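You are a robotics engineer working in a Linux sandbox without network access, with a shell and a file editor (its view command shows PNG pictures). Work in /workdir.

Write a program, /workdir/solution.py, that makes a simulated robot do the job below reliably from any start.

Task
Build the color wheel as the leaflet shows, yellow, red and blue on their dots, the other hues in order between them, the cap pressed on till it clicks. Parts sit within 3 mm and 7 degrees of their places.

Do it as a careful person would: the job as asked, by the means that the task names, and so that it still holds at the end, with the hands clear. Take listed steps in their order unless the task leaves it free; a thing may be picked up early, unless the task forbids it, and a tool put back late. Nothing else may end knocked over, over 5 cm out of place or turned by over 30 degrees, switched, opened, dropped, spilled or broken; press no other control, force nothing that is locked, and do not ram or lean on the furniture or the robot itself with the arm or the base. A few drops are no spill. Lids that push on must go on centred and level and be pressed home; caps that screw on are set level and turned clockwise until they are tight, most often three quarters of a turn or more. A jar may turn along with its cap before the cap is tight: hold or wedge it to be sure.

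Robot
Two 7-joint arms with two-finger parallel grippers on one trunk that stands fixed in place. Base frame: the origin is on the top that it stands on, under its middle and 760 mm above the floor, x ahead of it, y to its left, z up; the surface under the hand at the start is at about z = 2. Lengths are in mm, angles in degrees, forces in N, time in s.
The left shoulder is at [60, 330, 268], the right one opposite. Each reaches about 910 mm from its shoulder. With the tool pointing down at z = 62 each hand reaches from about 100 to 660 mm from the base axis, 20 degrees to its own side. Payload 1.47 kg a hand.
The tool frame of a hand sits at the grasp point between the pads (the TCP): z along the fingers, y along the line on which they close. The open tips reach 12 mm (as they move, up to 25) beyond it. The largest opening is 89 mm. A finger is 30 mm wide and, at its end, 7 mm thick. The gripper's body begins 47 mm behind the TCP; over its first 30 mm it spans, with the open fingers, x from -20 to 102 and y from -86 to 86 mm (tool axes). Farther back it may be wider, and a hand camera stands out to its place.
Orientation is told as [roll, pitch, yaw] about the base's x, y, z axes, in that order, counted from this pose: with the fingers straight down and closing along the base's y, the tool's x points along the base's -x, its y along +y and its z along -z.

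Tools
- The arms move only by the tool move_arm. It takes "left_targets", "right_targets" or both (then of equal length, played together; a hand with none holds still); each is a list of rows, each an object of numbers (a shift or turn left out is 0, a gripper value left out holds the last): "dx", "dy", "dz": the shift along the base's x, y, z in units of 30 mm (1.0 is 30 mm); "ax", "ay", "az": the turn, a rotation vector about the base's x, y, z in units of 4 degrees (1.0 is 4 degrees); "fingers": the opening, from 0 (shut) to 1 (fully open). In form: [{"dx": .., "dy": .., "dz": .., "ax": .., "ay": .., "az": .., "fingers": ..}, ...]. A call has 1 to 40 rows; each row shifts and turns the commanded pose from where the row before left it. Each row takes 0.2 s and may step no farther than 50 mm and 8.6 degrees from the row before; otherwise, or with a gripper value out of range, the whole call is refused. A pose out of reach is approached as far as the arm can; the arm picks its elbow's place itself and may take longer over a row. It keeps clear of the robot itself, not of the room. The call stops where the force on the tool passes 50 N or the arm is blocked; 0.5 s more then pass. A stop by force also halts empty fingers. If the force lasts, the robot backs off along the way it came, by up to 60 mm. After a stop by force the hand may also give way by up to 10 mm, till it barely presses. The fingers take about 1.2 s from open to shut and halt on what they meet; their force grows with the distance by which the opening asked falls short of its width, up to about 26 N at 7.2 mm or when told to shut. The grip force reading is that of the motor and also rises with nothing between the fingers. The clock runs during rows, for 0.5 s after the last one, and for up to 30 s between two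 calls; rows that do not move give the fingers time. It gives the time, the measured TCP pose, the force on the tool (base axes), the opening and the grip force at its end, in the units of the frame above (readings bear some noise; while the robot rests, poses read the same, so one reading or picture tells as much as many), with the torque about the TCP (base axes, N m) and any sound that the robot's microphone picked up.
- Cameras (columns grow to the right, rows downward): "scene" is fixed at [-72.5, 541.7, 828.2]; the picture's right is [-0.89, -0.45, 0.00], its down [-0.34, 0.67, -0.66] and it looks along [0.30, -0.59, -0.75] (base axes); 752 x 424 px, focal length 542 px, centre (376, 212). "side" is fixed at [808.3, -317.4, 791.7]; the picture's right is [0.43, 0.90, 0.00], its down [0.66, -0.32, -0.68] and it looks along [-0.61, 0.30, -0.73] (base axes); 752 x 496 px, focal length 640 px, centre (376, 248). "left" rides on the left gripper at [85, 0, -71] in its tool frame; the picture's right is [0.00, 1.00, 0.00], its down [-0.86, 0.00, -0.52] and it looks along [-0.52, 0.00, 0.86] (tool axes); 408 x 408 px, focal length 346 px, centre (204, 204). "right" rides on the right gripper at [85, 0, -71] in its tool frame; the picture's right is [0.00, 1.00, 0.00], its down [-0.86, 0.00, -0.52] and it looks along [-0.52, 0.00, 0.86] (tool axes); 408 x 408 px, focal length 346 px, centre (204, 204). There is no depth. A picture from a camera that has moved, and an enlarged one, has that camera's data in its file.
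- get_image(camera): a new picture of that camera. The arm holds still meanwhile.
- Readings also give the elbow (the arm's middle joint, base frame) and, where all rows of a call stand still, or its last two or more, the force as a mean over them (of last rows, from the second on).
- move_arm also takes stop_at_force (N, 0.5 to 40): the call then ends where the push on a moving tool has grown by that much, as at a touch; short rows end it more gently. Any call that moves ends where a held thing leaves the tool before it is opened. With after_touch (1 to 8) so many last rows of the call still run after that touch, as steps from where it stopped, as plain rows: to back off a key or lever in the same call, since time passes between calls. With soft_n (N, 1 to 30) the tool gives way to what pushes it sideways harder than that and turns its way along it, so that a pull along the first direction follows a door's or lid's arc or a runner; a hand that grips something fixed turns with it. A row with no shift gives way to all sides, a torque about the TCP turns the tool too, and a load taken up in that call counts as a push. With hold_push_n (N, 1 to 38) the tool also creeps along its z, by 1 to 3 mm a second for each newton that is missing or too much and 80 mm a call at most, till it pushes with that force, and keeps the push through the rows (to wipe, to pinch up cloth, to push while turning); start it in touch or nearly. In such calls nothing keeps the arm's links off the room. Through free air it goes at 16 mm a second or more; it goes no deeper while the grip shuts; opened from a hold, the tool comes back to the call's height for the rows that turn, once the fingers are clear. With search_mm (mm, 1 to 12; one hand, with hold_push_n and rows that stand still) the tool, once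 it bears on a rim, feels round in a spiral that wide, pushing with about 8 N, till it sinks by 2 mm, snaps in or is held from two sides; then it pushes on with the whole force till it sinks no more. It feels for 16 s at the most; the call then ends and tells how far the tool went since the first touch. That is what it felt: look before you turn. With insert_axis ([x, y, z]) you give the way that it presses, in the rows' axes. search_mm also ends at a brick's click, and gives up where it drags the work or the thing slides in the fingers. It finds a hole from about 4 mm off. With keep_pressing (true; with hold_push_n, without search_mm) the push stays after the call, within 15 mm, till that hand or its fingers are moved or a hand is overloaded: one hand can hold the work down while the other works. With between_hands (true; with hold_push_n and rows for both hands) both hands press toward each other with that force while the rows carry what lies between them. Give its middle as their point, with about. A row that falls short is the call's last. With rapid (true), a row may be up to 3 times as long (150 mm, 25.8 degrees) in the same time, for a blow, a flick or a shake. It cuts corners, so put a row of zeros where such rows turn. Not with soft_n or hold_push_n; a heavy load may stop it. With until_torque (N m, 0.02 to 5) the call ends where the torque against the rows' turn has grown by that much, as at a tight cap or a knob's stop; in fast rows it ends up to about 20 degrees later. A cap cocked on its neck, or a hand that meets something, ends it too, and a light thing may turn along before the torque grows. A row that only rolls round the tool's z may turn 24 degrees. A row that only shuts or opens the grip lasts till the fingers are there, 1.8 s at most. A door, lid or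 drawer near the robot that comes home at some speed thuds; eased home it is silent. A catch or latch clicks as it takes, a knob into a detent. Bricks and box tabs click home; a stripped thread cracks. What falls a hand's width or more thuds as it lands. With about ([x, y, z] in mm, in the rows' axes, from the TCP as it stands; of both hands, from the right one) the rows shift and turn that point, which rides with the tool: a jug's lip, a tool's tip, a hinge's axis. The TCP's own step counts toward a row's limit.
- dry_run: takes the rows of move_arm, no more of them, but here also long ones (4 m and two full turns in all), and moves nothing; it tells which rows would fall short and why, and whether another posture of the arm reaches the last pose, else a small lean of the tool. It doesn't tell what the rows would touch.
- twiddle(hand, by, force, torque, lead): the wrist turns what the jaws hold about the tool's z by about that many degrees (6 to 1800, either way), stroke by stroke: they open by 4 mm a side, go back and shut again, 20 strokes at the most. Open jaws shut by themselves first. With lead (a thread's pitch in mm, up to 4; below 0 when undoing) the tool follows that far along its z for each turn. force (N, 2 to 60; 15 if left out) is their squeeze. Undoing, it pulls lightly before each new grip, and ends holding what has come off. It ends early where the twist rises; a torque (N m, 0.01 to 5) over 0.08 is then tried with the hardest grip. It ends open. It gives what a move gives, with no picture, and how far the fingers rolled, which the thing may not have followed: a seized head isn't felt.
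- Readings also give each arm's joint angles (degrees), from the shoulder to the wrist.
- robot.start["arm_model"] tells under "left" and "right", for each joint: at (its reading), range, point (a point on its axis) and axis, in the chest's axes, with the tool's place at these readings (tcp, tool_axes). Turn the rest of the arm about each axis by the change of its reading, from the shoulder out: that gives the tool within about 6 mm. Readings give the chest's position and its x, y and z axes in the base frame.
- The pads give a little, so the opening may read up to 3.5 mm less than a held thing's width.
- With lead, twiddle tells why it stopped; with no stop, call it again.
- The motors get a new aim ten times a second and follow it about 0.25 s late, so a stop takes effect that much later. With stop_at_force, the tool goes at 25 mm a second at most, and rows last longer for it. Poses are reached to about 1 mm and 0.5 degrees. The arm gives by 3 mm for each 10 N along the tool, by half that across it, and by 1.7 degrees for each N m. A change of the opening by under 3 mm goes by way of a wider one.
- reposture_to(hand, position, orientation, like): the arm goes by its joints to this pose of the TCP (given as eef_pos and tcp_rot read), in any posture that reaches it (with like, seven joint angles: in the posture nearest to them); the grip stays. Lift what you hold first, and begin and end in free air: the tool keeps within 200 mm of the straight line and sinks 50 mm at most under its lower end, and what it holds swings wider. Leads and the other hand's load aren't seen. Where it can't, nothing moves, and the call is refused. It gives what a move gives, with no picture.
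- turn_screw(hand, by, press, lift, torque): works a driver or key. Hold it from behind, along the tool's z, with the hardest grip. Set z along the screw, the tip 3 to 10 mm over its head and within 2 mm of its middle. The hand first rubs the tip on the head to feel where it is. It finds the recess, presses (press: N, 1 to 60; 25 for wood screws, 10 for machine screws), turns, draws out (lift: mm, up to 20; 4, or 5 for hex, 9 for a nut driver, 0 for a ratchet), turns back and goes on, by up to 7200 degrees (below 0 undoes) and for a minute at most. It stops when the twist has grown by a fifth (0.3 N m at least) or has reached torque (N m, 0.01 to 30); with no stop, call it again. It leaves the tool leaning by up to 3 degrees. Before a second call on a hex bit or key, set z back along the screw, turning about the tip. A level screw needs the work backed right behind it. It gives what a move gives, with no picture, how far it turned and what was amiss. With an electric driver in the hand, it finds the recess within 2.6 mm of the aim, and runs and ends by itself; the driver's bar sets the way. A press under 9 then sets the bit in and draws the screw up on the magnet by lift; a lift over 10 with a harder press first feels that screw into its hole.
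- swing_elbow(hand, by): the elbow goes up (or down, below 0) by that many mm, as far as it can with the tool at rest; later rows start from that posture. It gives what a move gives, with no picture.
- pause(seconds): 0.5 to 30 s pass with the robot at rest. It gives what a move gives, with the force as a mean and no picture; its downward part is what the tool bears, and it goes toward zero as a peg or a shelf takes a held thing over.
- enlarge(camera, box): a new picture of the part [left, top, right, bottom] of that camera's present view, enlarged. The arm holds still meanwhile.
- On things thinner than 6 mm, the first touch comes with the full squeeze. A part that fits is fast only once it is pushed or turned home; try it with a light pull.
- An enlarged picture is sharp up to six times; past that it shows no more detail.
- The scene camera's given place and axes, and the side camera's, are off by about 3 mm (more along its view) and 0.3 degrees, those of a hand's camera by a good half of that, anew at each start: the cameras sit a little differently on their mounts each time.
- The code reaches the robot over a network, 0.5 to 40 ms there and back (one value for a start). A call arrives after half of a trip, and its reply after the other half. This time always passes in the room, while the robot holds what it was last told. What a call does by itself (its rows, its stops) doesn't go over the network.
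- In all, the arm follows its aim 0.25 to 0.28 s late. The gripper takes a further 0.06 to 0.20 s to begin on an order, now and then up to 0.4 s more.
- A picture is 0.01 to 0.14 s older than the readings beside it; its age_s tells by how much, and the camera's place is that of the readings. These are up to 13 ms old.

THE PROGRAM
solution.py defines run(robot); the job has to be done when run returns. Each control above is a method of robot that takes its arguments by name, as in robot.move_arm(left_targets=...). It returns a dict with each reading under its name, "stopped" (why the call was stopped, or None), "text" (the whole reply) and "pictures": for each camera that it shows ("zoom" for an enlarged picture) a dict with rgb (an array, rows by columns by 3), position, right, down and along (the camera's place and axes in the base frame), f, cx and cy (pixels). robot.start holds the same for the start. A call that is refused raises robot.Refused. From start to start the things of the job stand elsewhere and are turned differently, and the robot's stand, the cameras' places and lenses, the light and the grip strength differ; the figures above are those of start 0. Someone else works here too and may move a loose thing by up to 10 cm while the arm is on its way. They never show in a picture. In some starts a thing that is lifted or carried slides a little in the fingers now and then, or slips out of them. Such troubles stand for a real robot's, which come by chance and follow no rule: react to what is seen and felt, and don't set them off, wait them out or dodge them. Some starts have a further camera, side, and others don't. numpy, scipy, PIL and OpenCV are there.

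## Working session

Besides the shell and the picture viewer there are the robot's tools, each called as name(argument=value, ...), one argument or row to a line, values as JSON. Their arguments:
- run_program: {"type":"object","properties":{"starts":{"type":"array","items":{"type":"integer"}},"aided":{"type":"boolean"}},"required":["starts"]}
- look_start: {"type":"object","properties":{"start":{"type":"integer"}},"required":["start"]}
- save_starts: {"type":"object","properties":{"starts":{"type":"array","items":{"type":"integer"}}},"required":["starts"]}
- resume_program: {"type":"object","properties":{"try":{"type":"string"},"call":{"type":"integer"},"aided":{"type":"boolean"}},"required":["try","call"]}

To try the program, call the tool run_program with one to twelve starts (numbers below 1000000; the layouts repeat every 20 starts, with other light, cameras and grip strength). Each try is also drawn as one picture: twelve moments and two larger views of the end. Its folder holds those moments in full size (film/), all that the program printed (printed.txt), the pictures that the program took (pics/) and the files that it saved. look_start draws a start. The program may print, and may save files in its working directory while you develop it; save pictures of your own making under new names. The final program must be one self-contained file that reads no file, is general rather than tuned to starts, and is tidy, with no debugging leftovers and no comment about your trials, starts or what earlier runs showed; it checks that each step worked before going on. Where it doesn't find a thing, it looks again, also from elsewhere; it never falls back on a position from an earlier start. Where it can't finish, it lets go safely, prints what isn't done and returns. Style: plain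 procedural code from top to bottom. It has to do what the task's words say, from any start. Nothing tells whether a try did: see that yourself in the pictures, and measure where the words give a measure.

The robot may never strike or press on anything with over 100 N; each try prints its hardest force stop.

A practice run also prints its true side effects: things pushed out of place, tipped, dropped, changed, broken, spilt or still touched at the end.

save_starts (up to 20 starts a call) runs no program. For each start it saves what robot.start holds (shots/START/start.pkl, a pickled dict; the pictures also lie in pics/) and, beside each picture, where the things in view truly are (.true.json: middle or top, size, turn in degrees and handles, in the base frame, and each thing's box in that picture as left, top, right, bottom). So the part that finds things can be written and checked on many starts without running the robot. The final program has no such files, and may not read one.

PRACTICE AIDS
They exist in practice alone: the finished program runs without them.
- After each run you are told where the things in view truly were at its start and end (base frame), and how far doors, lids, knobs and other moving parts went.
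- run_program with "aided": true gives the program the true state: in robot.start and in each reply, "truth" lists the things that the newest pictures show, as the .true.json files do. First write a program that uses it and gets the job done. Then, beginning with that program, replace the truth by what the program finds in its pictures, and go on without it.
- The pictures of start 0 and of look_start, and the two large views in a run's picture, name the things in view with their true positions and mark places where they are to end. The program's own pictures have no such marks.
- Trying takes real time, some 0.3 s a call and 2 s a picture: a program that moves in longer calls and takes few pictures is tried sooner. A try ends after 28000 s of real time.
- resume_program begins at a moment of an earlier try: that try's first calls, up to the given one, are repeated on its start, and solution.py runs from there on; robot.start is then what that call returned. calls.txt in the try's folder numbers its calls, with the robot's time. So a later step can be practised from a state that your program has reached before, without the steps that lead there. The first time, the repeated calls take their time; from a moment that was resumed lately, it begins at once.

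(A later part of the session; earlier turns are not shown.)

```bash
cd /workdir && cat src/p2_vision.py src/p3_find.py
```

```text
# ---------------------------------------------------------------- fitting shapes to pictures

TABLE, TRAY_TOP = 1.8, 10.0
MOUNT = {}


def camera_given(picture):
    u, _, v = np.linalg.svd(np.array([picture['right'], picture['down'], picture['along']], float).T)
    return frame(u @ v, picture['position'])


def make_view(picture, hand, tool, width):
    """A hand camera's picture, with the fingers that hide part of it."""
    fingers = [box((-16.5, 16.5), (s * (width / 2 - .3), s * (width / 2 + 9)), (-20, fingertip(width) + 1))
               for s in (-1, 1)]
    fingers += [box((-15, 15), (s * width / 2, s * (width / 2 + out)), (-60, end))
                for s in (-1, 1) for out, end in ((15, fingertip(width) - 10), (52, fingertip(width) - 36))]
    view = {'rgb': cv2.GaussianBlur(picture['rgb'].astype(np.float32) / 255, (0, 0), .7), 'hand': hand,
            'tool': tool, 'f': picture['f'], 'centre': np.array([picture['cx'], picture['cy']]) - .5,
            'fingers': [moved_faces(tool, faces(f)) for f in fingers]}
    size = view['rgb'].shape[1::-1]
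    grid = np.stack(np.meshgrid(*[(np.arange(68) + .5) * n / 68 - .5 for n in size]), -1).reshape(-1, 2)
    hidden = crosses(np.tile(camera(view)[:3, 3], (len(grid), 1)), 300 * rays(view, grid), view['fingers'])
    view['clear'] = cv2.resize(1 - hidden.reshape(68, 68).astype(np.float32), size)
    return view


def fingertip(width):
    """How far the tips reach beyond the tool's point at this opening."""
    return np.interp(width, (0, 30, 50, 70, 89), (25, 25, 23, 19, 12))


def moved_faces(pose, planes):
    normals = planes[:, :3] @ pose[:3, :3].T
    return np.c_[normals, planes[:, 3] - normals @ pose[:3, 3]]


def camera(view):
    return view['tool'] @ MOUNT[view['hand']]


def project(view, points):
    """Pixels and depths of points."""
    local = place(inverse(camera(view)), points)
    depth = np.maximum(local[..., 2], 1e-3)
    return view['centre'] + view['f'] * local[..., :2] / depth[..., None], depth


def rays(view, pixels):
    flat = (np.asarray(pixels, float) - view['centre']) / view['f']
    return np.concatenate([flat, np.ones(flat.shape[:-1] + (1,))], -1) @ camera(view)[:3, :3].T


def in_picture(view, pixels, margin=0):
    return ((pixels >= margin) & (pixels <= np.array(view['rgb'].shape[1::-1]) - 1 - margin)).all(-1)


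def pick(image, pixels):
    """The image's values at a two-dimensional array of pixels."""
    return cv2.remap(image, pixels.astype(np.float32), None, cv2.INTER_LINEAR, borderMode=cv2.BORDER_REPLICATE)


def crosses(starts, steps, solids):
    """Which of the segments pass through one of the solids, given by their faces."""
    hit = np.zeros(len(starts), bool)
    for planes in solids:
        height, rate = starts @ planes[:, :3].T + planes[:, 3], steps @ planes[:, :3].T
        at = -height / np.where(rate == 0, 1e-12, rate)
        hit |= np.where(rate < 0, at, 0).max(1, initial=0) < np.where(rate >= 0, at, 1).min(1, initial=1)
    return hit


def likeness(paint, rgb):
    """From 0 to 1: how well colors match a paint's hue and saturation."""
    hsv = cv2.cvtColor(rgb, cv2.COLOR_RGB2HSV)
    off = np.abs((hsv[..., 0] - paint.hue + 180) % 360 - 180)
    return (np.clip(2 - 1.5 * off / paint.spread, 0, 1) * np.clip((hsv[..., 1] - paint.least) / .1 + .5, 0, 1)
            * np.clip((paint.most - hsv[..., 1]) / .1 + .5, 0, 1))


def visible_edges(view, form, pose, others=()):
    """The edge samples that a view shows: points, pieces of edge, outward directions, and which are outline."""
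    point, piece, a, b = form['edges'].transpose(1, 0, 2)
    eye = camera(view)[:3, 3]
    back = place(inverse(pose), [eye]) - point
    front_a, front_b = (a * back).sum(1) > 0, (b * back).sum(1) > 0
    contour = front_a != front_b
    keep = contour | (front_a & front_b & form['sharp'])
    keep &= in_picture(view, project(view, place(pose, point))[0], 4)
    point, piece, back, contour = point[keep], piece[keep], back[keep], contour[keep]
    outward = unit(np.cross(piece, back))
    outward *= np.where((outward * (a + b)[keep]).sum(1) < 0, -1, 1)[:, None]
    beside = point + .3 * outward * contour[:, None] + .3 * unit(back)
    world = place(pose, point)
    keep = ~crosses(beside, back, form['faces']) & ~crosses(world, eye - world, view['fingers'] + list(others))
    outline = contour & ~crosses(beside, -back, form['faces'])
    return world[keep], piece[keep] @ pose[:3, :3].T, outward[keep] @ pose[:3, :3].T, outline[keep]


def match_edges(view, form, pose, paint, reach, others=()):
    """Looks across each visible edge, up to reach mm, for the nearest clear step in color.

    Gives the points, their outward directions, the mm that they are off, the step's strength from 0 to 1,
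    the length of edge that each stands for, and the size of a pixel there."""
    point, piece, outward, outline = visible_edges(view, form, pose, others)
    if len(point) == 0:
        return None
    pixel, depth = project(view, point)
    grain = depth / view['f']
    span = np.maximum(reach, 2 * grain)
    steps = np.linspace(-1.5, 1.5, 37)
    across = project(view, point + outward)[0] - pixel
    line = pixel[:, None] + (span[:, None] * steps)[..., None] * across[:, None]
    lag = (np.maximum(grain, span / 12)[:, None] * across)[:, None]
    inner, outer = pick(view['rgb'], line - lag), pick(view['rgb'], line + lag)
    change = outer - inner
    change -= .55 * change.mean(2, keepdims=True)
    step = np.linalg.norm(change, axis=2) / ((inner + outer).mean((1, 2))[:, None] + .08)
    gate = np.ones_like(step)
    if paint:
        paint = paint._replace(spread=1.7 * paint.spread, least=paint.least - .05, most=paint.most + .05)
        inside, outside = pick(view['rgb'], line - 2 * lag), pick(view['rgb'], line + 2 * lag)
        tint = np.linalg.norm(unit(outside + .01) - unit(inside + .01), axis=2)
        lighter = np.log((inside.mean(2) + .01) / (outside.mean(2) + .01))
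        unlike = np.max([1.05 - likeness(paint, outside), tint / .08 - 1, paint.shade * lighter / .1], 0)
        gate = likeness(paint, inside) * np.where(outline[:, None], np.clip(unlike, .25 * (paint.shade > 0), 1), .5)
    peak = (step >= np.roll(step, 1, 1)) & (step > np.roll(step, -1, 1)) & (np.abs(steps) < 1.4)
    strength = gate * step / (step + .03) * peak
    best, rows = (strength * np.sqrt(step) * np.exp(-steps ** 2)).argmax(1), np.arange(len(point))
    left, middle, right = step[rows, best - 1], step[rows, best], step[rows, (best + 1) % 37]
    off = span * (steps[best] + np.clip((left - right) / (2 * (left + right - 2 * middle) - 1e-9), -1, 1) / 12)
    length = np.linalg.norm(np.cross(piece, unit(camera(view)[:3, 3] - point)), axis=1) * np.where(outline, 1, .5)
    return point, outward, off, strength[rows, best], length, grain


def edge_weights(match, reach):
    _, _, off, strength, length, grain = match
    noise = np.hypot(.15, .4 * grain)
    return strength * length / 6 / noise ** 2 / (1 + (off / np.maximum(reach / 2, 1.5 * noise)) ** 2) ** 2


def slopes(match, axes):
    """How far each edge moves outward per mm along and per degree about the axes."""
    point, outward = match[:2]
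    return np.c_[outward @ axes[:3, :3], np.radians(np.cross(point - axes[:3, 3], outward)) @ axes[:3, :3]]


def fit(views, form, pose, paint, play, reaches=(4, 3, 2, 1.5, 1, .7, .7), others=(), axes=None):
    """Moves a shape till its edges meet those in the views. play: how far it may be off, along and about the axes.

    Gives the pose and the share of its visible edges that the views bear out."""
    axes = pose if axes is None else axes
    stiffness, moved, local = np.diag(1 / np.array(play, float) ** 2), np.zeros(6), inverse(axes) @ pose
    share = 0
    for reach in reaches:
        normal, pull, found, total = stiffness.copy(), -stiffness @ moved, 0, 1e-9
        for view in views:
            match = match_edges(view, form, pose, paint, reach, others)
            if match:
                _, _, off, strength, length, grain = match
                slope = slopes(match, axes @ shift(*moved[:3]))
                weighted = slope.T * edge_weights(match, reach)
                normal, pull = normal + weighted @ slope, pull + weighted @ off
                found += (length * np.minimum(1, 1.5 * strength) * np.exp(-(off / np.hypot(.6, grain)) ** 2)).sum()
                total += length.sum()
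        step = np.linalg.solve(normal, pull)
        moved = twist(shift(*(moved[:3] + step[:3])) @ turn(*step[3:]) @ turn(*moved[3:]))
        pose, share = axes @ untwist(moved) @ local, found / total
    return pose, share


def support(views, part, pose, others=()):
    """The share of a part's edges that the views bear out at a pose."""
    return fit(views, part['shape'], pose, part['paint'], [.01] * 6, (1,), others)[1]


def calibrate(views, pose):
    """Fits the base and the small errors of both cameras' mounts together."""
    stiffness = np.diag(1 / np.r_[[20, 20, 1, 2, 2, 20], np.tile([2, 2, 2, .15, .15, .15], 2)] ** 2)
    moved, blocks = np.r_[0, 0, pose[2, 3] - TABLE, np.zeros(15)], {'left': slice(6, 12), 'right': slice(12, 18)}
    for reach in (5, 4, 3, 3, 2, 2, 1.5, 1, 1, .7, .7):
        normal, pull = stiffness.copy(), -stiffness @ moved
        for view in views:
            match = match_edges(view, BASE, pose, None, reach)
            if match:
                slope = np.zeros((len(match[0]), 18))
                slope[:, :6], slope[:, blocks[view['hand']]] = slopes(match, pose), -slopes(match, camera(view))
                weighted = .15 * slope.T * edge_weights(match, reach)
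                normal, pull = normal + weighted @ slope, pull + weighted @ match[2]
        step = np.linalg.solve(normal, pull)
        moved, pose = moved + step, pose @ untwist(step[:6])
        for hand, block in blocks.items():
            MOUNT[hand] = MOUNT[hand] @ untwist(step[block])
    return pose


# ---------------------------------------------------------------- finding things

NEAR, FAR, SIDE, PLAN = 50, 470, 700, 2.0
LEAFLET_WIDTH = 430


def on_level(view, pixels, z):
    eye, ray = camera(view)[:3, 3], rays(view, pixels)
    return eye + ray * ((z - eye[2]) / np.minimum(ray[..., 2:], -1e-3))


def sees(view, point, radius):
    """Whether a level disc lies in the picture and clear of the fingers."""
    pixels = project(view, point + np.c_[circle(radius, 8), np.zeros(8)])[0]
    return in_picture(view, pixels, 2).all() and pick(view['clear'], pixels[None]).min() > .5


def level_grid(z):
    return np.stack(np.meshgrid(np.arange(NEAR, FAR, PLAN), np.arange(-SIDE, SIDE, PLAN), z, indexing='ij'), -1)[:, :, 0]


def top_view(views, grid, images=None):
    """The mean of the views, or of other images of the same, on a grid of points; and where any of them sees it."""
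    total, count = 0, 1e-3
    for view, image in zip(views, images or [view['rgb'] for view in views]):
        pixels = project(view, grid)[0]
        seen = (in_picture(view, pixels, 2) * pick(view['clear'], pixels))[..., None]
        total, count = total + seen * pick(image, pixels), count + seen
    return (total / count).astype(np.float32), count[..., 0] > .5


def shade_steps(colors, axis, length):
    """The step in color along one axis of a top view, averaged over so many mm along the other."""
    shade, cells = np.log(colors + .05), int(length / PLAN)
    return cv2.blur(np.roll(shade, -2, axis) - np.roll(shade, 2, axis), (1, cells) if axis else (cells, 1))


def find_leaflet(views):
    """The middle of the leaflet's bright foot."""
    grid = level_grid(TABLE)
    colors, seen = top_view(views, grid)
    usable = (cv2.erode(seen.astype(np.uint8), np.ones((7, 1), np.uint8), borderValue=0) > 0) & (grid[..., 0] > 300)
    rise = np.clip(shade_steps(colors, 0, 20).mean(2), -.5, 1) * usable
    return grid.reshape(-1, 3)[cv2.blur(rise, (int(LEAFLET_WIDTH / PLAN), 3)).argmax()]


def find_trays(views, foot):
    """The poses of the two trays before the leaflet, as far as they are found."""
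    half_x, half_y = (TRAY['corners'].max(0)[:2] / PLAN).astype(int)
    scores, spots, yaws = [], [], (0, -4, 4, -8, 8)
    for yaw in yaws:
        grid = place(turn(z=yaw), level_grid(TRAY_TOP) - (250, 0, 0)) + (250, 0, 0)
        colors, seen = top_view(views, grid)
        score = -8 * cv2.blur(np.minimum(np.abs(cv2.Laplacian(np.log(colors.mean(2) + .05), -1)), .1), (2 * half_y - 8, 2 * half_x - 8))
        for axis, half, other in ((0, half_x, half_y), (1, half_y, half_x)):
            step = shade_steps(colors, axis, 2 * other * PLAN)
            step = np.sqrt(np.linalg.norm(step - .7 * step.mean(2, keepdims=True), axis=2))
            score += np.roll(step, half, axis) + np.roll(step, -half, axis)
        whole = cv2.erode(seen.astype(np.uint8), np.ones((2 * half_x + 7, 2 * half_y + 7), np.uint8), borderValue=0)
        scores.append(np.where((whole > 0) & (grid[..., 0] < foot - 90), score, -np.inf))
        spots.append(grid)
    scores, spots, trays = np.array(scores), np.array(spots), []
    for _ in range(2):
        best = np.unravel_index(scores.argmax(), scores.shape)
        pose, share = fit(views, TRAY, shift(*spots[best]) @ turn(z=yaws[best[0]]), None, (15, 15, .01, .001, .001, 3), (6, 4, 3, 2, 1.5))
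        trays += [pose] if share > .35 else []
        scores[np.abs(spots[..., 1] - pose[1, 3]) < 300] = -np.inf
    return trays


def find_base(views, others=()):
    """The base, from its dots or the pieces on them; None if it is not in the views."""
    grid = level_grid(RIM)
    painted = [np.dstack([likeness(PAINTS[hue], view['rgb']) for hue in ('yellow', 'blue', 'red')]) for view in views]
    maps = cv2.GaussianBlur(top_view(views, grid, painted)[0], (0, 0), 2.5).transpose(2, 0, 1) + .03
    guesses = []
    for yaw in range(0, 360, 4):
        score = np.prod([np.roll(m, -np.round(r * way / PLAN).astype(int), (0, 1))
                         for m, way in zip(maps, circle(1, 3, yaw)) for r in (INNER, OUTER)], 0)
        guesses.append((score.max(), yaw, *grid.reshape(-1, 3)[score.argmax(), :2]))
    _, yaw, x, y = max(guesses)
    views = [view for view in views if sees(view, (x, y, 23), 25)]
    pose, share = fit(views, BASE, shift(x, y, TABLE) @ turn(z=yaw), None, (20, 20, 2, 1, 1, 10),
                      (8, 6, 5, 4, 3, 2, 2, 1.5), others)
    return pose if share > .25 else None


def disc(across):
    return cv2.getStructuringElement(cv2.MORPH_ELLIPSE, (int(across / 2) * 2 + 1,) * 2)


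def pixel_size(view):
    return np.linalg.norm(on_level(view, view['centre'], 18) - camera(view)[:3, 3]) / view['f']


def presence(view, paint):
    """From 0 to 1 for each pixel: how much it looks like the paint."""
    like = likeness(paint, view['rgb']) * view['clear']
    if not paint.shade:
        return like
    brush = disc(36 / pixel_size(view))
    if paint.shade > 0:
        light = np.log(view['rgb'].min(2) + .02)
        ring = brush - cv2.erode(brush, disc(3), borderValue=0)
        contrast = cv2.morphologyEx(light, cv2.MORPH_OPEN, disc(7 / pixel_size(view))) - cv2.dilate(light, ring)
        return like * np.clip(contrast / .25, 0, 1)
    light = np.log(view['rgb'].max(2) + .02)
    return like * np.clip((cv2.morphologyEx(light, cv2.MORPH_CLOSE, brush) - light) / .2 - .75, 0, 1)


def blobs(view, part):
    """Patches of about the part's size and color: where each lies, its outline, and whether it is cut off."""
    least, most, thin = {'center': (700, 4200, 12), 'pointer': (300, 1800, 3)}.get(part['kind'], (350, 2000, 10))
    mask = (presence(view, part['paint']) > .5).astype(np.uint8)
    brush = disc(thin / pixel_size(view))
    mask = cv2.morphologyEx(mask, cv2.MORPH_CLOSE, np.ones((3, 3), np.uint8))
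    mask &= cv2.dilate(cv2.morphologyEx(mask, cv2.MORPH_OPEN, brush), brush)
    border = cv2.erode((view['clear'] > .5).astype(np.uint8), np.ones((5, 5), np.uint8), borderValue=0) == 0
    found = []
    for contour in cv2.findContours(mask, cv2.RETR_EXTERNAL, cv2.CHAIN_APPROX_NONE)[0]:
        outline, moments = contour[:, 0], cv2.moments(contour)
        if moments['m00'] > 8:
            point = on_level(view, np.array([moments['m10'], moments['m01']]) / moments['m00'], 18)
            area = moments['m00'] * (project(view, [point])[1][0] / view['f']) ** 2
            if least < area < most and NEAR < point[0] < FAR and abs(point[1]) < SIDE:
                found.append({'view': view, 'point': point, 'outline': outline,
                              'cut': border[outline[:, 1], outline[:, 0]].any()})
    return found


def attitudes():
    """Ways in which a part may lie, in classes from flat to upside down."""
    classes = [[(0, 0)], [(t, a) for t in (13, 26, 40) for a in range(0, 360, 30)],
               [(t, a) for t in (65, 90) for a in range(0, 360, 30)],
               [(t, a) for t in (115, 140) for a in range(0, 360, 30)] + [(180, 0)]]
    return [(Rotation.from_euler('z', [[yaw] for yaw in range(0, 360, 8) for _ in tilts], degrees=True)
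             * Rotation.from_euler('zxz', [(-a, t, a) for t, a in tilts] * 45, degrees=True)).as_matrix()
            for tilts in classes]


ATTITUDES = attitudes()


def guesses_from(group, form):
    """For each class of attitude, the poses whose outlines best touch those of the blobs."""
    normals, offsets = [], []
    for blob in group:
        view, ways = blob['view'], circle(1, 20)
        ends = blob['outline'][(blob['outline'] @ ways.T).argmax(0)] + .5 * ways
        normal = unit(np.cross(rays(view, ends + ways[:, ::-1] * (-1, 1)), rays(view, ends)))
        normals.append(normal)
        offsets.append(normal @ camera(view)[:3, 3])
    normals, offsets = np.concatenate(normals + [[(0, 0, -1)]]), np.concatenate(offsets + [[-6]])
    weights = np.r_[np.ones(len(offsets) - 1), .3]
    guesses = []
    for rank, turns in enumerate(ATTITUDES):
        reach = np.concatenate([((normals @ some) @ form['corners'].T).max(2) for some in np.array_split(turns, 15)])
        origin = np.linalg.lstsq(normals * weights[:, None], ((offsets - reach) * weights).T, rcond=None)[0].T
        miss = (offsets - reach - origin @ normals.T)[:, :-1]
        cost = np.log1p(((miss - np.clip(np.median(miss, 1, keepdims=True), -1, 1)) / 1.5) ** 2).mean(1)
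        for _ in range(2 if rank < 2 else 1):
            best = cost.argmin()
            guesses.append((cost[best] + .04 * rank, frame(turns[best], origin[best])))
            cost = np.where((turns * turns[best]).sum((1, 2)) > 2.5, 9, cost)
    return sorted(guesses, key=lambda guess: guess[0])


def middle(part, pose=None):
    return place(part['pose'] if pose is None else pose, [(0, 0, part['shape']['corners'][:, 2].max() / 2)])[0]


def lowest(part, pose):
    return place(pose, part['shape']['corners'])[:, 2].min()


def settle(views, part, pose, reaches=(3, 2, 1.5, 1, .7, .7), others=()):
    """Fits a part at rest; one that is nearly level is taken to lie flat."""
    axes = frame(origin=middle(part, pose))
    pose, share = fit(views, part['shape'], pose, part['paint'], (15, 15, 5, 10, 10, 20), reaches, others, axes)
    if tilt(pose) < 8:
        level = frame(Rotation.align_vectors([(0, 0, 1)], [pose[:3, 2]])[0].as_matrix() @ pose[:3, :3], pose[:3, 3])
        level, as_good = fit(views, part['shape'], level, part['paint'], (15, 15, 5, .2, .2, 20), reaches[-3:], others)
        if as_good > share - .03:
            return level, as_good
    return pose, share


def footing(part, pose):
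    """The mm by which a part would sink into the table, a tray or the base, and by which it would float above them."""
    corners = place(pose, part['shape']['corners'])[:, None] + box((-3, 3), (-3, 3), (0,))
    ground = WORLD['room'][cell_of(corners)]
    ground[ground > TRAY_TOP + 2] = TABLE
    ground[np.linalg.norm(corners[..., :2] - WORLD['base'][:2, 3], axis=-1) < 88] = TABLE + FLOOR
    depth = ground - corners[..., 2]
    return max(depth.min(1).max(), 0), max(-depth.max(), 0)


def misplacement(part, pose):
    """The mm and the degrees by which a pose is off the part's home."""
    home, period = WORLD['base'] @ part['home'], HANDLES[part['kind']].alike
    off = min((inverse(home) @ one for one in alike(part, pose)), key=tilt)
    yaw = (np.degrees(np.arctan2(off[1, 0], off[0, 0])) + period / 2) % period - period / 2
    return np.linalg.norm(off[:3, 3]), max(tilt(off), abs(yaw) * (period > 15))


def at_home(part, pose):
    distance, angle = misplacement(part, pose)
    return distance < 2.4 and angle < 5


def rated(part, pose, share):
    """A pose with the share of edges that bear it out, less if the part would hardly lie so."""
    if at_home(part, pose):
        return share + .08, pose
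    sunk, afloat = footing(part, pose)
    doubt = .06 * (tilt(pose) > 8) + .04 * (tilt(pose) > 55) + .04 * max(sunk - 1.5, 0) + np.clip(.01 * (afloat - 2), 0, .12)
    return (share - doubt) * (afloat < 70), shift(z=sunk) @ pose


def by_outline(views, part, wanted):
    """Places where blobs show what may be a large part, each with the poses that it may have there."""
    left = [blob for view in views for blob in blobs(view, part) if wanted(blob['point'])]
    while left:
        seed = min(left, key=lambda blob: blob['cut'])
        close = [np.linalg.norm(blob['point'] - seed['point']) < 20 for blob in left]
        group, left = list(itertools.compress(left, close)), [b for b, c in zip(left, close) if not c]
        group = [blob for blob in group if not blob['cut']] or group
        if 3 * len(group) >= sum(sees(view, seed['point'], 8) for view in views):
            guesses = guesses_from(group, part['shape'])
            yield seed['point'], [pose for cost, pose in guesses if cost < guesses[0][0] + (1 if part['paint'].shade else .25)]


def by_spot(views, part, wanted):
    """Places where the views agree on a spot of a small round part's color, each with the poses that it may have there."""
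    images = [np.dstack([presence(view, part['paint'])] * 2) for view in views]
    grids = np.array([level_grid(z) for z in (10, 17, 24, 33)])
    means = [top_view(views, grid, images)[0][..., 0] ** 2 for grid in grids]
    scores = np.array([cv2.GaussianBlur(mean, (0, 0), 4 / PLAN) - cv2.GaussianBlur(mean, (0, 0), 14 / PLAN) for mean in means])
    scores *= wanted(grids)
    attitudes = [np.eye(4), turn(y=180)] + [turn(z=yaw) @ turn(y=lean) for lean, step in ((40, 60), (90, 30)) for yaw in range(0, 360, step)]
    least = max(.03, .25 * scores.max())
    for _ in range(6):
        if scores.max() > least:
            point = grids.reshape(-1, 3)[scores.argmax()]
            scores[np.linalg.norm(grids[..., :2] - point[:2], axis=-1) < 16] = 0
            yield point, [shift(*point - middle(part, attitude)) @ attitude for attitude in attitudes]


def sightings(views, part, near=np.zeros(3), within=np.inf, others=()):
    """Where the part may be in the views: (how well it fits, pose), the best first."""
    search, found = by_spot if part['kind'] in ('collar', 'cap') else by_outline, []
    for point, guesses in search(views, part, lambda points: np.linalg.norm(points[..., :2] - near[:2], axis=-1) < within):
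        showing = [view for view in views if sees(view, point, 8)]
        if len(showing) > 1:
            tried = [rated(part, *settle(showing, part, guess, (4, 3, 2, 1.5, 1), others)) for guess in guesses]
            found.append(max(tried, key=lambda one: one[0]))
    return sorted(found, key=lambda one: -one[0])
```

```bash
cd /workdir && cat src/p4_arm.py src/p5_table.py
```

```text
# ---------------------------------------------------------------- the arms

DOWN = frame(np.diag([-1., 1., -1.]))
TURNS = np.array([turn(z=angle) for angle in range(0, 360, 15)])
SIDES = {'left': 1, 'right': -1}
OTHER = {'left': 'right', 'right': 'left'}
ROBOT = {}
HELD = {'left': None, 'right': None}


class Stuck(Exception):
    """The job cannot go on."""


def call(control, **arguments):
    """Uses one of the robot's controls and keeps its readings."""
    reply = getattr(ROBOT['link'], control)(**arguments)
    if 'left_eef_pos' in reply:
        ROBOT['now'] = reply
    return reply


def reading(hand, name):
    return np.array(ROBOT['now'][f'{hand}_{name}'], float)


def tool(hand):
    axes = Rotation.from_euler('xyz', reading(hand, 'tcp_rot'), degrees=True).as_matrix()
    return frame(axes, reading(hand, 'eef_pos')) @ DOWN


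def shoulder(hand):
    return ROBOT['chest'] + ROBOT['arms'][hand]['point'][0]


def forward(hand, angles):
    """Tool poses, joint points and joint axes for rows of joint angles."""
    arm = ROBOT['arms'][hand]
    axes, origin = np.tile(np.eye(3), (len(angles), 1, 1)), np.tile(ROBOT['chest'], (len(angles), 1))
    points, pivots = [], []
    for point, axis, change in zip(np.array(arm['point']), unit(np.array(arm['axis'])), (angles - arm['at']).T):
        points.append(axes @ point + origin)
        pivots.append(axes @ axis)
        axes = axes @ Rotation.from_rotvec(change[:, None] * axis, degrees=True).as_matrix()
        origin = points[-1] - axes @ point
    poses = np.tile(np.eye(4), (len(angles), 1, 1))
    poses[:, :3, :3], poses[:, :3, 3] = axes @ np.array(arm['tool_axes']).T, axes @ arm['tcp'] + origin
    return poses, np.stack(points, 1), np.stack(pivots, 1)


def postures(hand, poses):
    """Joint angles for tool poses, with the elbow up, and the degrees left before the arm is cramped."""
    wrist = poses[:, :3, 3] - 245 * poses[:, :3, 2] - shoulder(hand)
    angles = np.tile([0., -10, 0, 135, 0, 55, 0], (len(poses), 1))
    angles[:, 0] = np.degrees(np.arctan2(wrist[:, 1], wrist[:, 0])) * np.sign(ROBOT['arms'][hand]['axis'][0][2])
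    reached, _, pivots = forward(hand, angles)
    have, want = reached[:, :3, 0], poses[:, :3, 0]
    angles[:, 6] = np.degrees(np.arctan2((np.cross(have, want) * pivots[:, 6]).sum(1), (have * want).sum(1)))
    free = [0, 1, 3, 4, 5, 6]
    for _ in range(12):
        reached, points, pivots = forward(hand, angles)
        swing = Rotation.from_matrix(poses[:, :3, :3] @ reached[:, :3, :3].transpose(0, 2, 1)).as_rotvec()
        miss = np.c_[poses[:, :3, 3] - reached[:, :3, 3], 200 * swing]
        rates = np.concatenate([np.cross(pivots, reached[:, None, :3, 3] - points), 200 * pivots], 2)[:, free]
        step = np.degrees(np.linalg.solve(rates @ rates.transpose(0, 2, 1) + 30 * np.eye(6), rates @ miss[..., None]))[..., 0]
        angles[:, free] += step * np.minimum(1, 25 / (np.abs(step).max(1, keepdims=True) + 1e-9))
    angles[:, 6] = (angles[:, 6] + 180) % 360 - 180
    least, most = np.array([(-110, 110), (-80, 100), (-99, 99), (40, 180), (-100, 100), (15, 150), (-170, 170)]).T
    body = place(poses, [(0, 0, -245), (0, 0, -100), (90, 0, -80)])[..., :2]
    apart = np.linalg.norm(body - shoulder(OTHER[hand])[:2], axis=2) - (200, 195, 140)
    slack = np.c_[angles - least, most - angles, apart / 2].min(1)
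    return angles, np.where(np.linalg.norm(miss, axis=1) < 1, slack, -99)


def rows_along(start, poses, stride=45, swing=8.3, fingers=None):
    """The rows of move_arm that lead through the poses."""
    rows = []
    for pose in poses:
        move = pose[:3, 3] - start[:3, 3]
        spin = Rotation.from_matrix(pose[:3, :3] @ start[:3, :3].T).as_rotvec(degrees=True)
        count = int(max(np.linalg.norm(move) / stride, np.linalg.norm(spin) / swing)) + 1
        rows += [dict(zip(('dx', 'dy', 'dz', 'ax', 'ay', 'az'), map(float, np.r_[move / 30, spin / 4] / count)))] * count
        start = pose
    return rows if fingers is None else [dict(row, fingers=fingers / 89) for row in rows]


def drive(hand, poses, stride=45, fingers=None, rest=2, **options):
    """Moves a hand through the poses and lets it come to rest. Gives why it was stopped, or None."""
    rows = rows_along(tool(hand), poses, stride, fingers=fingers) + [{'dx': 0.}] * rest
    for first in range(0, len(rows), 40):
        stopped = call('move_arm', **{hand + '_targets': rows[first:first + 40]}, **options)['stopped']
        if stopped:
            return stopped
    return None


def set_fingers(hand, width):
    call('move_arm', **{hand + '_targets': [{'fingers': width / 89}, {'dx': 0.}]})
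    return float(reading(hand, 'width'))


def take_view(hand, target=None, radius=None):
    """A picture from a hand's camera, if asked enlarged round a point."""
    if target is None:
        picture = call('get_image', camera=hand)['pictures'][hand]
    else:
        whole = ROBOT['link'].start['pictures'][hand]
        x, y, depth = place(inverse(tool(hand) @ MOUNT[hand]), [target])[0]
        size = whole['rgb'].shape[0]
        half = int(np.clip(radius * whole['f'] / depth, size / 10, size / 2))
        u, v = np.clip(whole['f'] * np.array([x, y]) / depth + (whole['cx'], whole['cy']), half, size - half).astype(int).tolist()
        picture = call('enlarge', camera=hand, box=[u - half, v - half, u + half, v + half])['pictures']['zoom']
    return make_view(picture, hand, tool(hand), float(reading(hand, 'width')))


# ---------------------------------------------------------------- keeping clear of things

CELL, MAP_CORNER, MAP_SIZE = 1.5, np.array([-150., -900.]), (640, 1200)
CLUTTER, LOOSE = 27, 45
WORLD = {}


def map_cells():
    return MAP_CORNER + CELL * np.stack(np.indices(MAP_SIZE), -1)


def cell_of(points):
    index = np.clip(np.round((points[..., :2] - MAP_CORNER) / CELL).astype(int), 0, np.array(MAP_SIZE) - 1)
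    return index[..., 0], index[..., 1]


def stamp(heights, corners):
    """Raises a height map to the top of a convex solid."""
    planes = faces(corners)
    (i0, i1), (j0, j1) = cell_of(np.array([corners.min(0), corners.max(0)]))
    cells = MAP_CORNER + CELL * (np.stack(np.indices((i1 - i0 + 1, j1 - j0 + 1)), -1) + (i0, j0))
    z = -(cells @ planes[:, :2].T + planes[:, 3]) / np.where(planes[:, 2] == 0, 1e-6, planes[:, 2])
    top, bottom = z[..., planes[:, 2] >= 0].min(-1), z[..., planes[:, 2] < 0].max(-1)
    patch = heights[i0:i1 + 1, j0:j1 + 1]
    patch[:] = np.maximum(patch, np.where(top >= bottom, top, 0))


def bare_room():
    """The height map before anything is seen: the table, and the robot's own columns."""
    heights, cells = np.full(MAP_SIZE, TABLE, np.float32), map_cells()
    heights[np.linalg.norm(cells, axis=2) < 75] = 900
    for hand in SIDES:
        distance = np.linalg.norm(cells - shoulder(hand)[:2], axis=2)
        heights[distance < 80], heights[distance < 60] = 15, 380
    return heights


def obstacles(without=None, brush=3):
    """Height maps of all that is known but one part: as it is for the fingers, widened for the rest of the hand."""
    heights = WORLD['room'].copy()
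    if without is not None and without['pose'] is not None:
        heights[(heights == CLUTTER) & (np.linalg.norm(map_cells() - middle(without)[:2], axis=2) < 50)] = TABLE
    if WORLD['base'] is not None:
        for corners in [BASE_BODY] + BASE['solids']:
            stamp(heights, place(WORLD['base'], corners))
    for part in WORLD['parts']:
        if part is not without and part['pose'] is not None:
            for corners in part['shape']['solids']:
                stamp(heights, place(part['pose'], corners))
    return [cv2.dilate(heights, disc(n)) for n in (brush, brush + 10)]


def shell(xs, ys, zs, spacing):
    """Points all over a box."""
    lines = [np.linspace(a, b, int(np.ceil(abs(b - a) / spacing)) + 1) for a, b in (xs, ys, zs)]
    points = np.array(list(itertools.product(*lines)))
    return points[((points == points.min(0)) | (points == points.max(0))).any(1)]


BULK = np.concatenate([shell((-37, 37), (-53, 53), (-160, -45), 16), shell((72, 111), (-15, 15), (-97, -64), 14),
                       shell((35, 80), (-15, 15), (-125, -90), 16), shell((-60, -33), (-22, 22), (-118, -80), 16),
                       solid(circle(46, 12), *[(z, 0) for z in range(-300, -160, 20)])])


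def finger_points(width):
    tip, half = fingertip(width), width / 2
    one = np.concatenate([shell((-15.5, 15.5), (half, half + 7), (tip - 21, tip), 4),
                          shell((-10, 10), (half + 7, half + 13), (tip - 40, tip - 12), 6),
                          shell((-14, 14), (half, half + 50), (-55, tip - 40), 7)])
    return np.concatenate([one, one * (1, -1, 1)])


def clearance(maps, poses, width, load=None):
    """For each tool pose, the least height of the hand and its load above the maps."""
    def above(heights, points):
        placed = (place(some, points) for some in np.array_split(poses, len(poses) // 200 + 1))
        return np.concatenate([(some[..., 2] - heights[cell_of(some)]).min(1) for some in placed])

    gap = np.minimum(above(maps[0], finger_points(width)), above(maps[1], BULK) - 6)
    return gap if load is None else np.minimum(gap, above(maps[0], load))


def forearm_clearance(maps, hand, angles):
    points = forward(hand, angles)[1]
    line = points[:, 3:4] + np.linspace(0, 1, 8)[:, None] * (points[:, 5:6] - points[:, 3:4])
    line = line[:, :, None] + 60 * np.array([(0, 0, -1), (.7, 0, -.7), (1, 0, 0)])
    heights = maps[1][cell_of(line)]
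    return (line[..., 2] - np.where(heights > 370, 0, heights)).min((1, 2))


def swing(hand, first, last):
    """The joint angles and tool poses on the way from one posture to another, and the straight line beside it."""
    part = np.linspace(0, 1, int((np.abs(last - first) * (3, 3, 2, 3, 2, 2, 1)).max() / 8) + 2)[:, None]
    angles = first + part * (last - first)
    poses = forward(hand, angles)[0]
    return angles, poses, poses[0, :3, 3] + part * (poses[-1, :3, 3] - poses[0, :3, 3])


def route(hand, goal, maps, width, load):
    """Postures that lead freely to a tool pose, as low and as few as may be; None if there are none."""
    def free(first, last):
        angles, poses, straight = swing(hand, first, last)
        return (np.linalg.norm(poses[:, :3, 3] - straight, axis=1).max() < 110
                and poses[:, 2, 3].min() > straight[:, 2].min() - 25
                and clearance(maps, poses, width, load).min() >= margin and forearm_clearance(maps, hand, angles).min() > 0)

    now, end = reading(hand, 'joint angles'), postures(hand, goal[None])[0][0]
    _, swung, straight = swing(hand, now, end)
    margin = min(8, clearance(maps, swung[[0, -1]], width, load).min() - 2)
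    for lift, bend in itertools.product((0, 25, 60, 120, 200, 280), (.5, 0, 1)):
        poses = swung.copy()
        poses[:, :3, 3] = straight + (bend, bend, 0) * (swung[:, :3, 3] - straight)
        poses[:, 2, 3] = np.maximum(poses[:, 2, 3], straight[:, 2].min() + lift)
        angles, slack = postures(hand, poses[np.linspace(0, len(poses) - 1, 9).round().astype(int)])
        left, way = list(angles[slack > -3]) + [end], [now]
        while left:
            reached = next((i for i in reversed(range(len(left))) if free(way[-1], left[i])), None)
            if reached is None:
                break
            way, left = way + [left[reached]], left[reached + 1:]
        if not left:
            return way[1:]
    return None


def follow(hand, goal):
    """Takes a hand, with what it holds, to a pose by a free way. Gives whether it got there."""
    part, maps = HELD[hand], [np.maximum(heights, LOOSE) for heights in obstacles()]
    way = route(hand, goal, maps, float(reading(hand, 'width')), part and place(part['held'], part['shape']['corners']))
    if way is None:
        return False
    for angles, pose in zip(way, [*forward(hand, np.array(way))[0][:-1], goal]):
        orientation = Rotation.from_matrix((pose @ DOWN)[:3, :3]).as_euler('xyz', degrees=True)
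        try:
            if call('reposture_to', hand=hand, position=pose[:3, 3].tolist(), orientation=orientation.tolist(),
                    like=angles.tolist())['stopped']:
                return False
        except ROBOT['link'].Refused:
            return False
    drive(hand, [], rest=1)
    off = twist(inverse(goal) @ tool(hand))
    return np.linalg.norm(off[:3]) < 6 and np.linalg.norm(off[3:]) < 3


def upright(hand, spot, roll):
    """The pose at a spot in which the hand points down with about this angle of its last joint."""
    poses = shift(*spot) @ TURNS @ DOWN
    return poses[np.abs(postures(hand, poses)[0][:, 6] - np.clip(roll, -140, 140)).argmin()]


def travel(hand, goal, fingers=None):
    """Takes a hand to a pose, if need be by way of a roomy spot to turn in. Gives whether it got there."""
    if fingers and not HELD[hand] and abs(fingers - reading(hand, 'width')) > 2:
        set_fingers(hand, fingers)
    if follow(hand, goal):
        return True
    rolls = reading(hand, 'joint angles')[6], postures(hand, goal[None])[0][0, 6]
    return all(follow(hand, pose) for pose in [upright(hand, (240, 70 * SIDES[hand], 230), roll) for roll in rolls] + [goal])


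def park(hand):
    """Lifts a hand and takes it out to its own side, clear of the work and of the other arm."""
    spot = shoulder(hand) * (1, 1, 0) + (180, 290 * SIDES[hand], 400)
    rolls = np.clip(reading(hand, 'joint angles')[6], -100, 100), 0
    return np.linalg.norm(tool(hand)[:3, 3] - spot) < 20 or any(travel(hand, upright(hand, spot, roll)) for roll in rolls)


def make_room(hand):
    if not park(OTHER[hand]):
        raise Stuck('the other arm could not be moved out of the way')


def look(hand, point, distance, unlike=(), radius=None, slants=(0, 15, 31, 45)):
    """A view of a point, from a side that differs from the views given; None if there is no such place."""
    poses = np.array([turn(z=yaw) @ turn(y=31.2 - slant) @ DOWN for yaw in range(0, 360, 15) for slant in slants])
    sight = (poses @ MOUNT[hand])[:, :3, 2]
    poses[:, :3, 3] = point - distance * sight - (poses @ MOUNT[hand])[:, :3, 3]
    make_room(hand)
    maps = obstacles()
    angles, slack = postures(hand, poses)
    cost = np.abs(angles - reading(hand, 'joint angles')) @ (1, 1, 0, 1, 1, 1, .4) + 4 * np.maximum(25 - slack, 0)
    for view in unlike:
        apart = np.degrees(np.arccos(np.clip(sight @ unit(point - camera(view)[:3, 3]), -1, 1)))
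        cost += 12 * np.maximum(35 - apart, 0)
    cost[(slack < 5) | (clearance(maps, poses, 89) < 25)] = np.inf
    for _ in range(3):
        index = cost.argmin()
        if np.isfinite(cost[index]) and travel(hand, poses[index], 89):
            return take_view(hand, point if radius else None, radius)
        cost[poses[:, :3, 0] @ poses[index, :3, 0] > .6] = np.inf
    return None


# ---------------------------------------------------------------- getting to know the table

def slope_beyond(foot):
    """The heights to keep above for a leaflet that leans back from this x."""
    return np.clip(1.9 * (map_cells()[..., 0] - foot), 0, 290).astype(np.float32)


def views_of(hand, point, distance, radius=None, slants=((0, 10), (20, 31))):
    """Views of a point from different sides, one for each group of slants."""
    views = []
    for some in slants:
        view = look(hand, np.array(point, float), distance, views, radius, some)
        views += [view] if view else []
    return views


def survey(distance=390, xs=(255,), ys=(460, 265, 70)):
    """Views of the whole table."""
    WORLD['views'] = [view for hand in ('right', 'left') for y in ys for x in xs
                      for view in views_of(hand, (x, y * SIDES[hand], TRAY_TOP), distance)]
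    return WORLD['views']


def map_room(views):
    """The height map of all but the kit: the leaflet, the trays, and room for the low things round them."""
    foot, middle_y, _ = find_leaflet(views)
    WORLD['trays'] = find_trays(views, foot)
    x, y = map_cells().transpose(2, 0, 1)
    room = np.maximum(bare_room(), np.where(np.abs(y - middle_y) < LEAFLET_WIDTH / 2 + 25, slope_beyond(foot - 8), slope_beyond(foot + 70)))
    if len(WORLD['trays']) < 2:
        WORLD['room'] = np.maximum(room, CLUTTER)
        return
    corners = [place(tray, TRAY['corners']) for tray in WORLD['trays']]
    ys = np.concatenate(corners)[:, 1]
    for tray in corners:
        stamp(room, tray)
    WORLD['room'] = np.where((x > foot - 8) | (y < ys.min() - 12) | (y > ys.max() + 12), np.maximum(room, CLUTTER), room)


def hiding(without=None):
    """The faces of what may hide an edge of a part, or else of the base."""
    solids = [(part['pose'], planes) for part in WORLD['parts'] for planes in part['shape']['faces']
              if part is not without and part['pose'] is not None]
    if without is not None:
        solids += [(WORLD['base'], planes) for planes in [faces(BASE_BODY)] + BASE['faces']]
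    return [moved_faces(pose, planes) for pose, planes in solids]


def set_base(pose):
    """Takes the base to be at this pose, with the parts that are in it."""
    for part in WORLD['parts']:
        if part['done']:
            part['pose'] = pose @ inverse(WORLD['base']) @ part['pose']
    WORLD['base'] = pose


def study_base(hands, views):
    """Finds the base in the views, or else in a new survey, and gives close views of it."""
    pose = find_base(views)
    if pose is None:
        pose = find_base(survey())
    if pose is None:
        raise Stuck('the base was not found')
    set_base(pose)
    centre = place(pose, [(0, 0, RIM)])[0]
    return [view for hand in hands for view in views_of(hand, centre, 215, None, ((0, 10), (45, 55), (15, 31)))]


def follow_base(hand):
    """Finds the base anew with one hand's camera."""
    close = study_base([hand], views_of(hand, WORLD['base'][:3, 3], 390))
    set_base(fit(close, BASE, WORLD['base'], None, (5, 5, .5, .2, .2, 4), others=hiding())[0])


def taken(part, pose):
    """Whether another part is known to lie there."""
    return any(other is not part and other['pose'] is not None and np.linalg.norm(middle(other) - middle(part, pose)) < 10
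               for other in WORLD['parts'])


def close_up(part):
    """How many mm round a part its close views show."""
    return 95 if part['kind'] == 'pointer' else 65


def inspect(part, guess):
    """Looks closely for a part at and near a pose. Gives how well it fits, its pose and the views."""
    point, views, others = middle(part, guess), [], hiding(part)
    for hand in sorted(SIDES, key=lambda hand: np.linalg.norm(tool(hand)[:2, 3] - point[:2]) - point[1] * SIDES[hand]):
        if len(views) < 2:
            views += views_of(hand, point, 215, close_up(part), ((0, 10), (31, 45)))
    found = [rated(part, *settle(views, part, guess, others=others))]
    if found[0][0] < .8:
        found += sightings(views, part, point, 60, others)
    return max([(*one, views) for one in found if not taken(part, one[1])], key=lambda one: one[0], default=(0, None, []))


def likely_poses(views, part):
    return [pose for share, pose in sightings(views, part) if share > .2 and not taken(part, pose)][:4]


def locate(part):
    """Finds a part: where it was last seen, else where the survey shows it, else in new and closer surveys."""
    best = (0, None, []) if part['pose'] is None else inspect(part, part['pose'])
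    for views in (lambda: WORLD['views'], resurvey, lambda: survey(270, (170, 310), (540, 420, 300, 180, 60))):
        if best[0] > .6:
            break
        for guess in likely_poses(views(), part):
            if best[0] <= .6:
                best = max(best, inspect(part, guess), key=lambda one: one[0])
        if best[0] > .42:
            break
    if best[0] < .33:
        raise Stuck(f"the {part['name']} was not found")
    _, part['pose'], part['views'] = best


def note_parts(views):
    """Notes where the views show the parts that are still to go in."""
    loose = [part for part in WORLD['parts'] if not part['done']]
    for part in loose:
        part['pose'] = None
    for part in loose:
        part['pose'] = next(iter(likely_poses(views, part)), None)


def resurvey():
    """Looks over the whole table again, for things may have been moved."""
    follow_base('left')
    note_parts(survey())
    return WORLD['views']


def begin(robot):
    ROBOT.update(link=robot, now=robot.start, arms=robot.start['arm_model'],
                 chest=np.array(robot.start['chest position'], float))
    WORLD.update(base=None, parts=kit(), failed=[], room=np.maximum(bare_room(), slope_beyond(350)))
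    for hand in SIDES:
        MOUNT[hand] = inverse(tool(hand)) @ camera_given(robot.start['pictures'][hand])
        drive(hand, [shift(z=max(0, 350 - tool(hand)[2, 3])) @ tool(hand)], rest=0)
    views = survey()
    map_room(views)
    close = study_base(SIDES, views)
    set_base(calibrate(close + views, WORLD['base']))
    map_room(views)
    note_parts(views)
```

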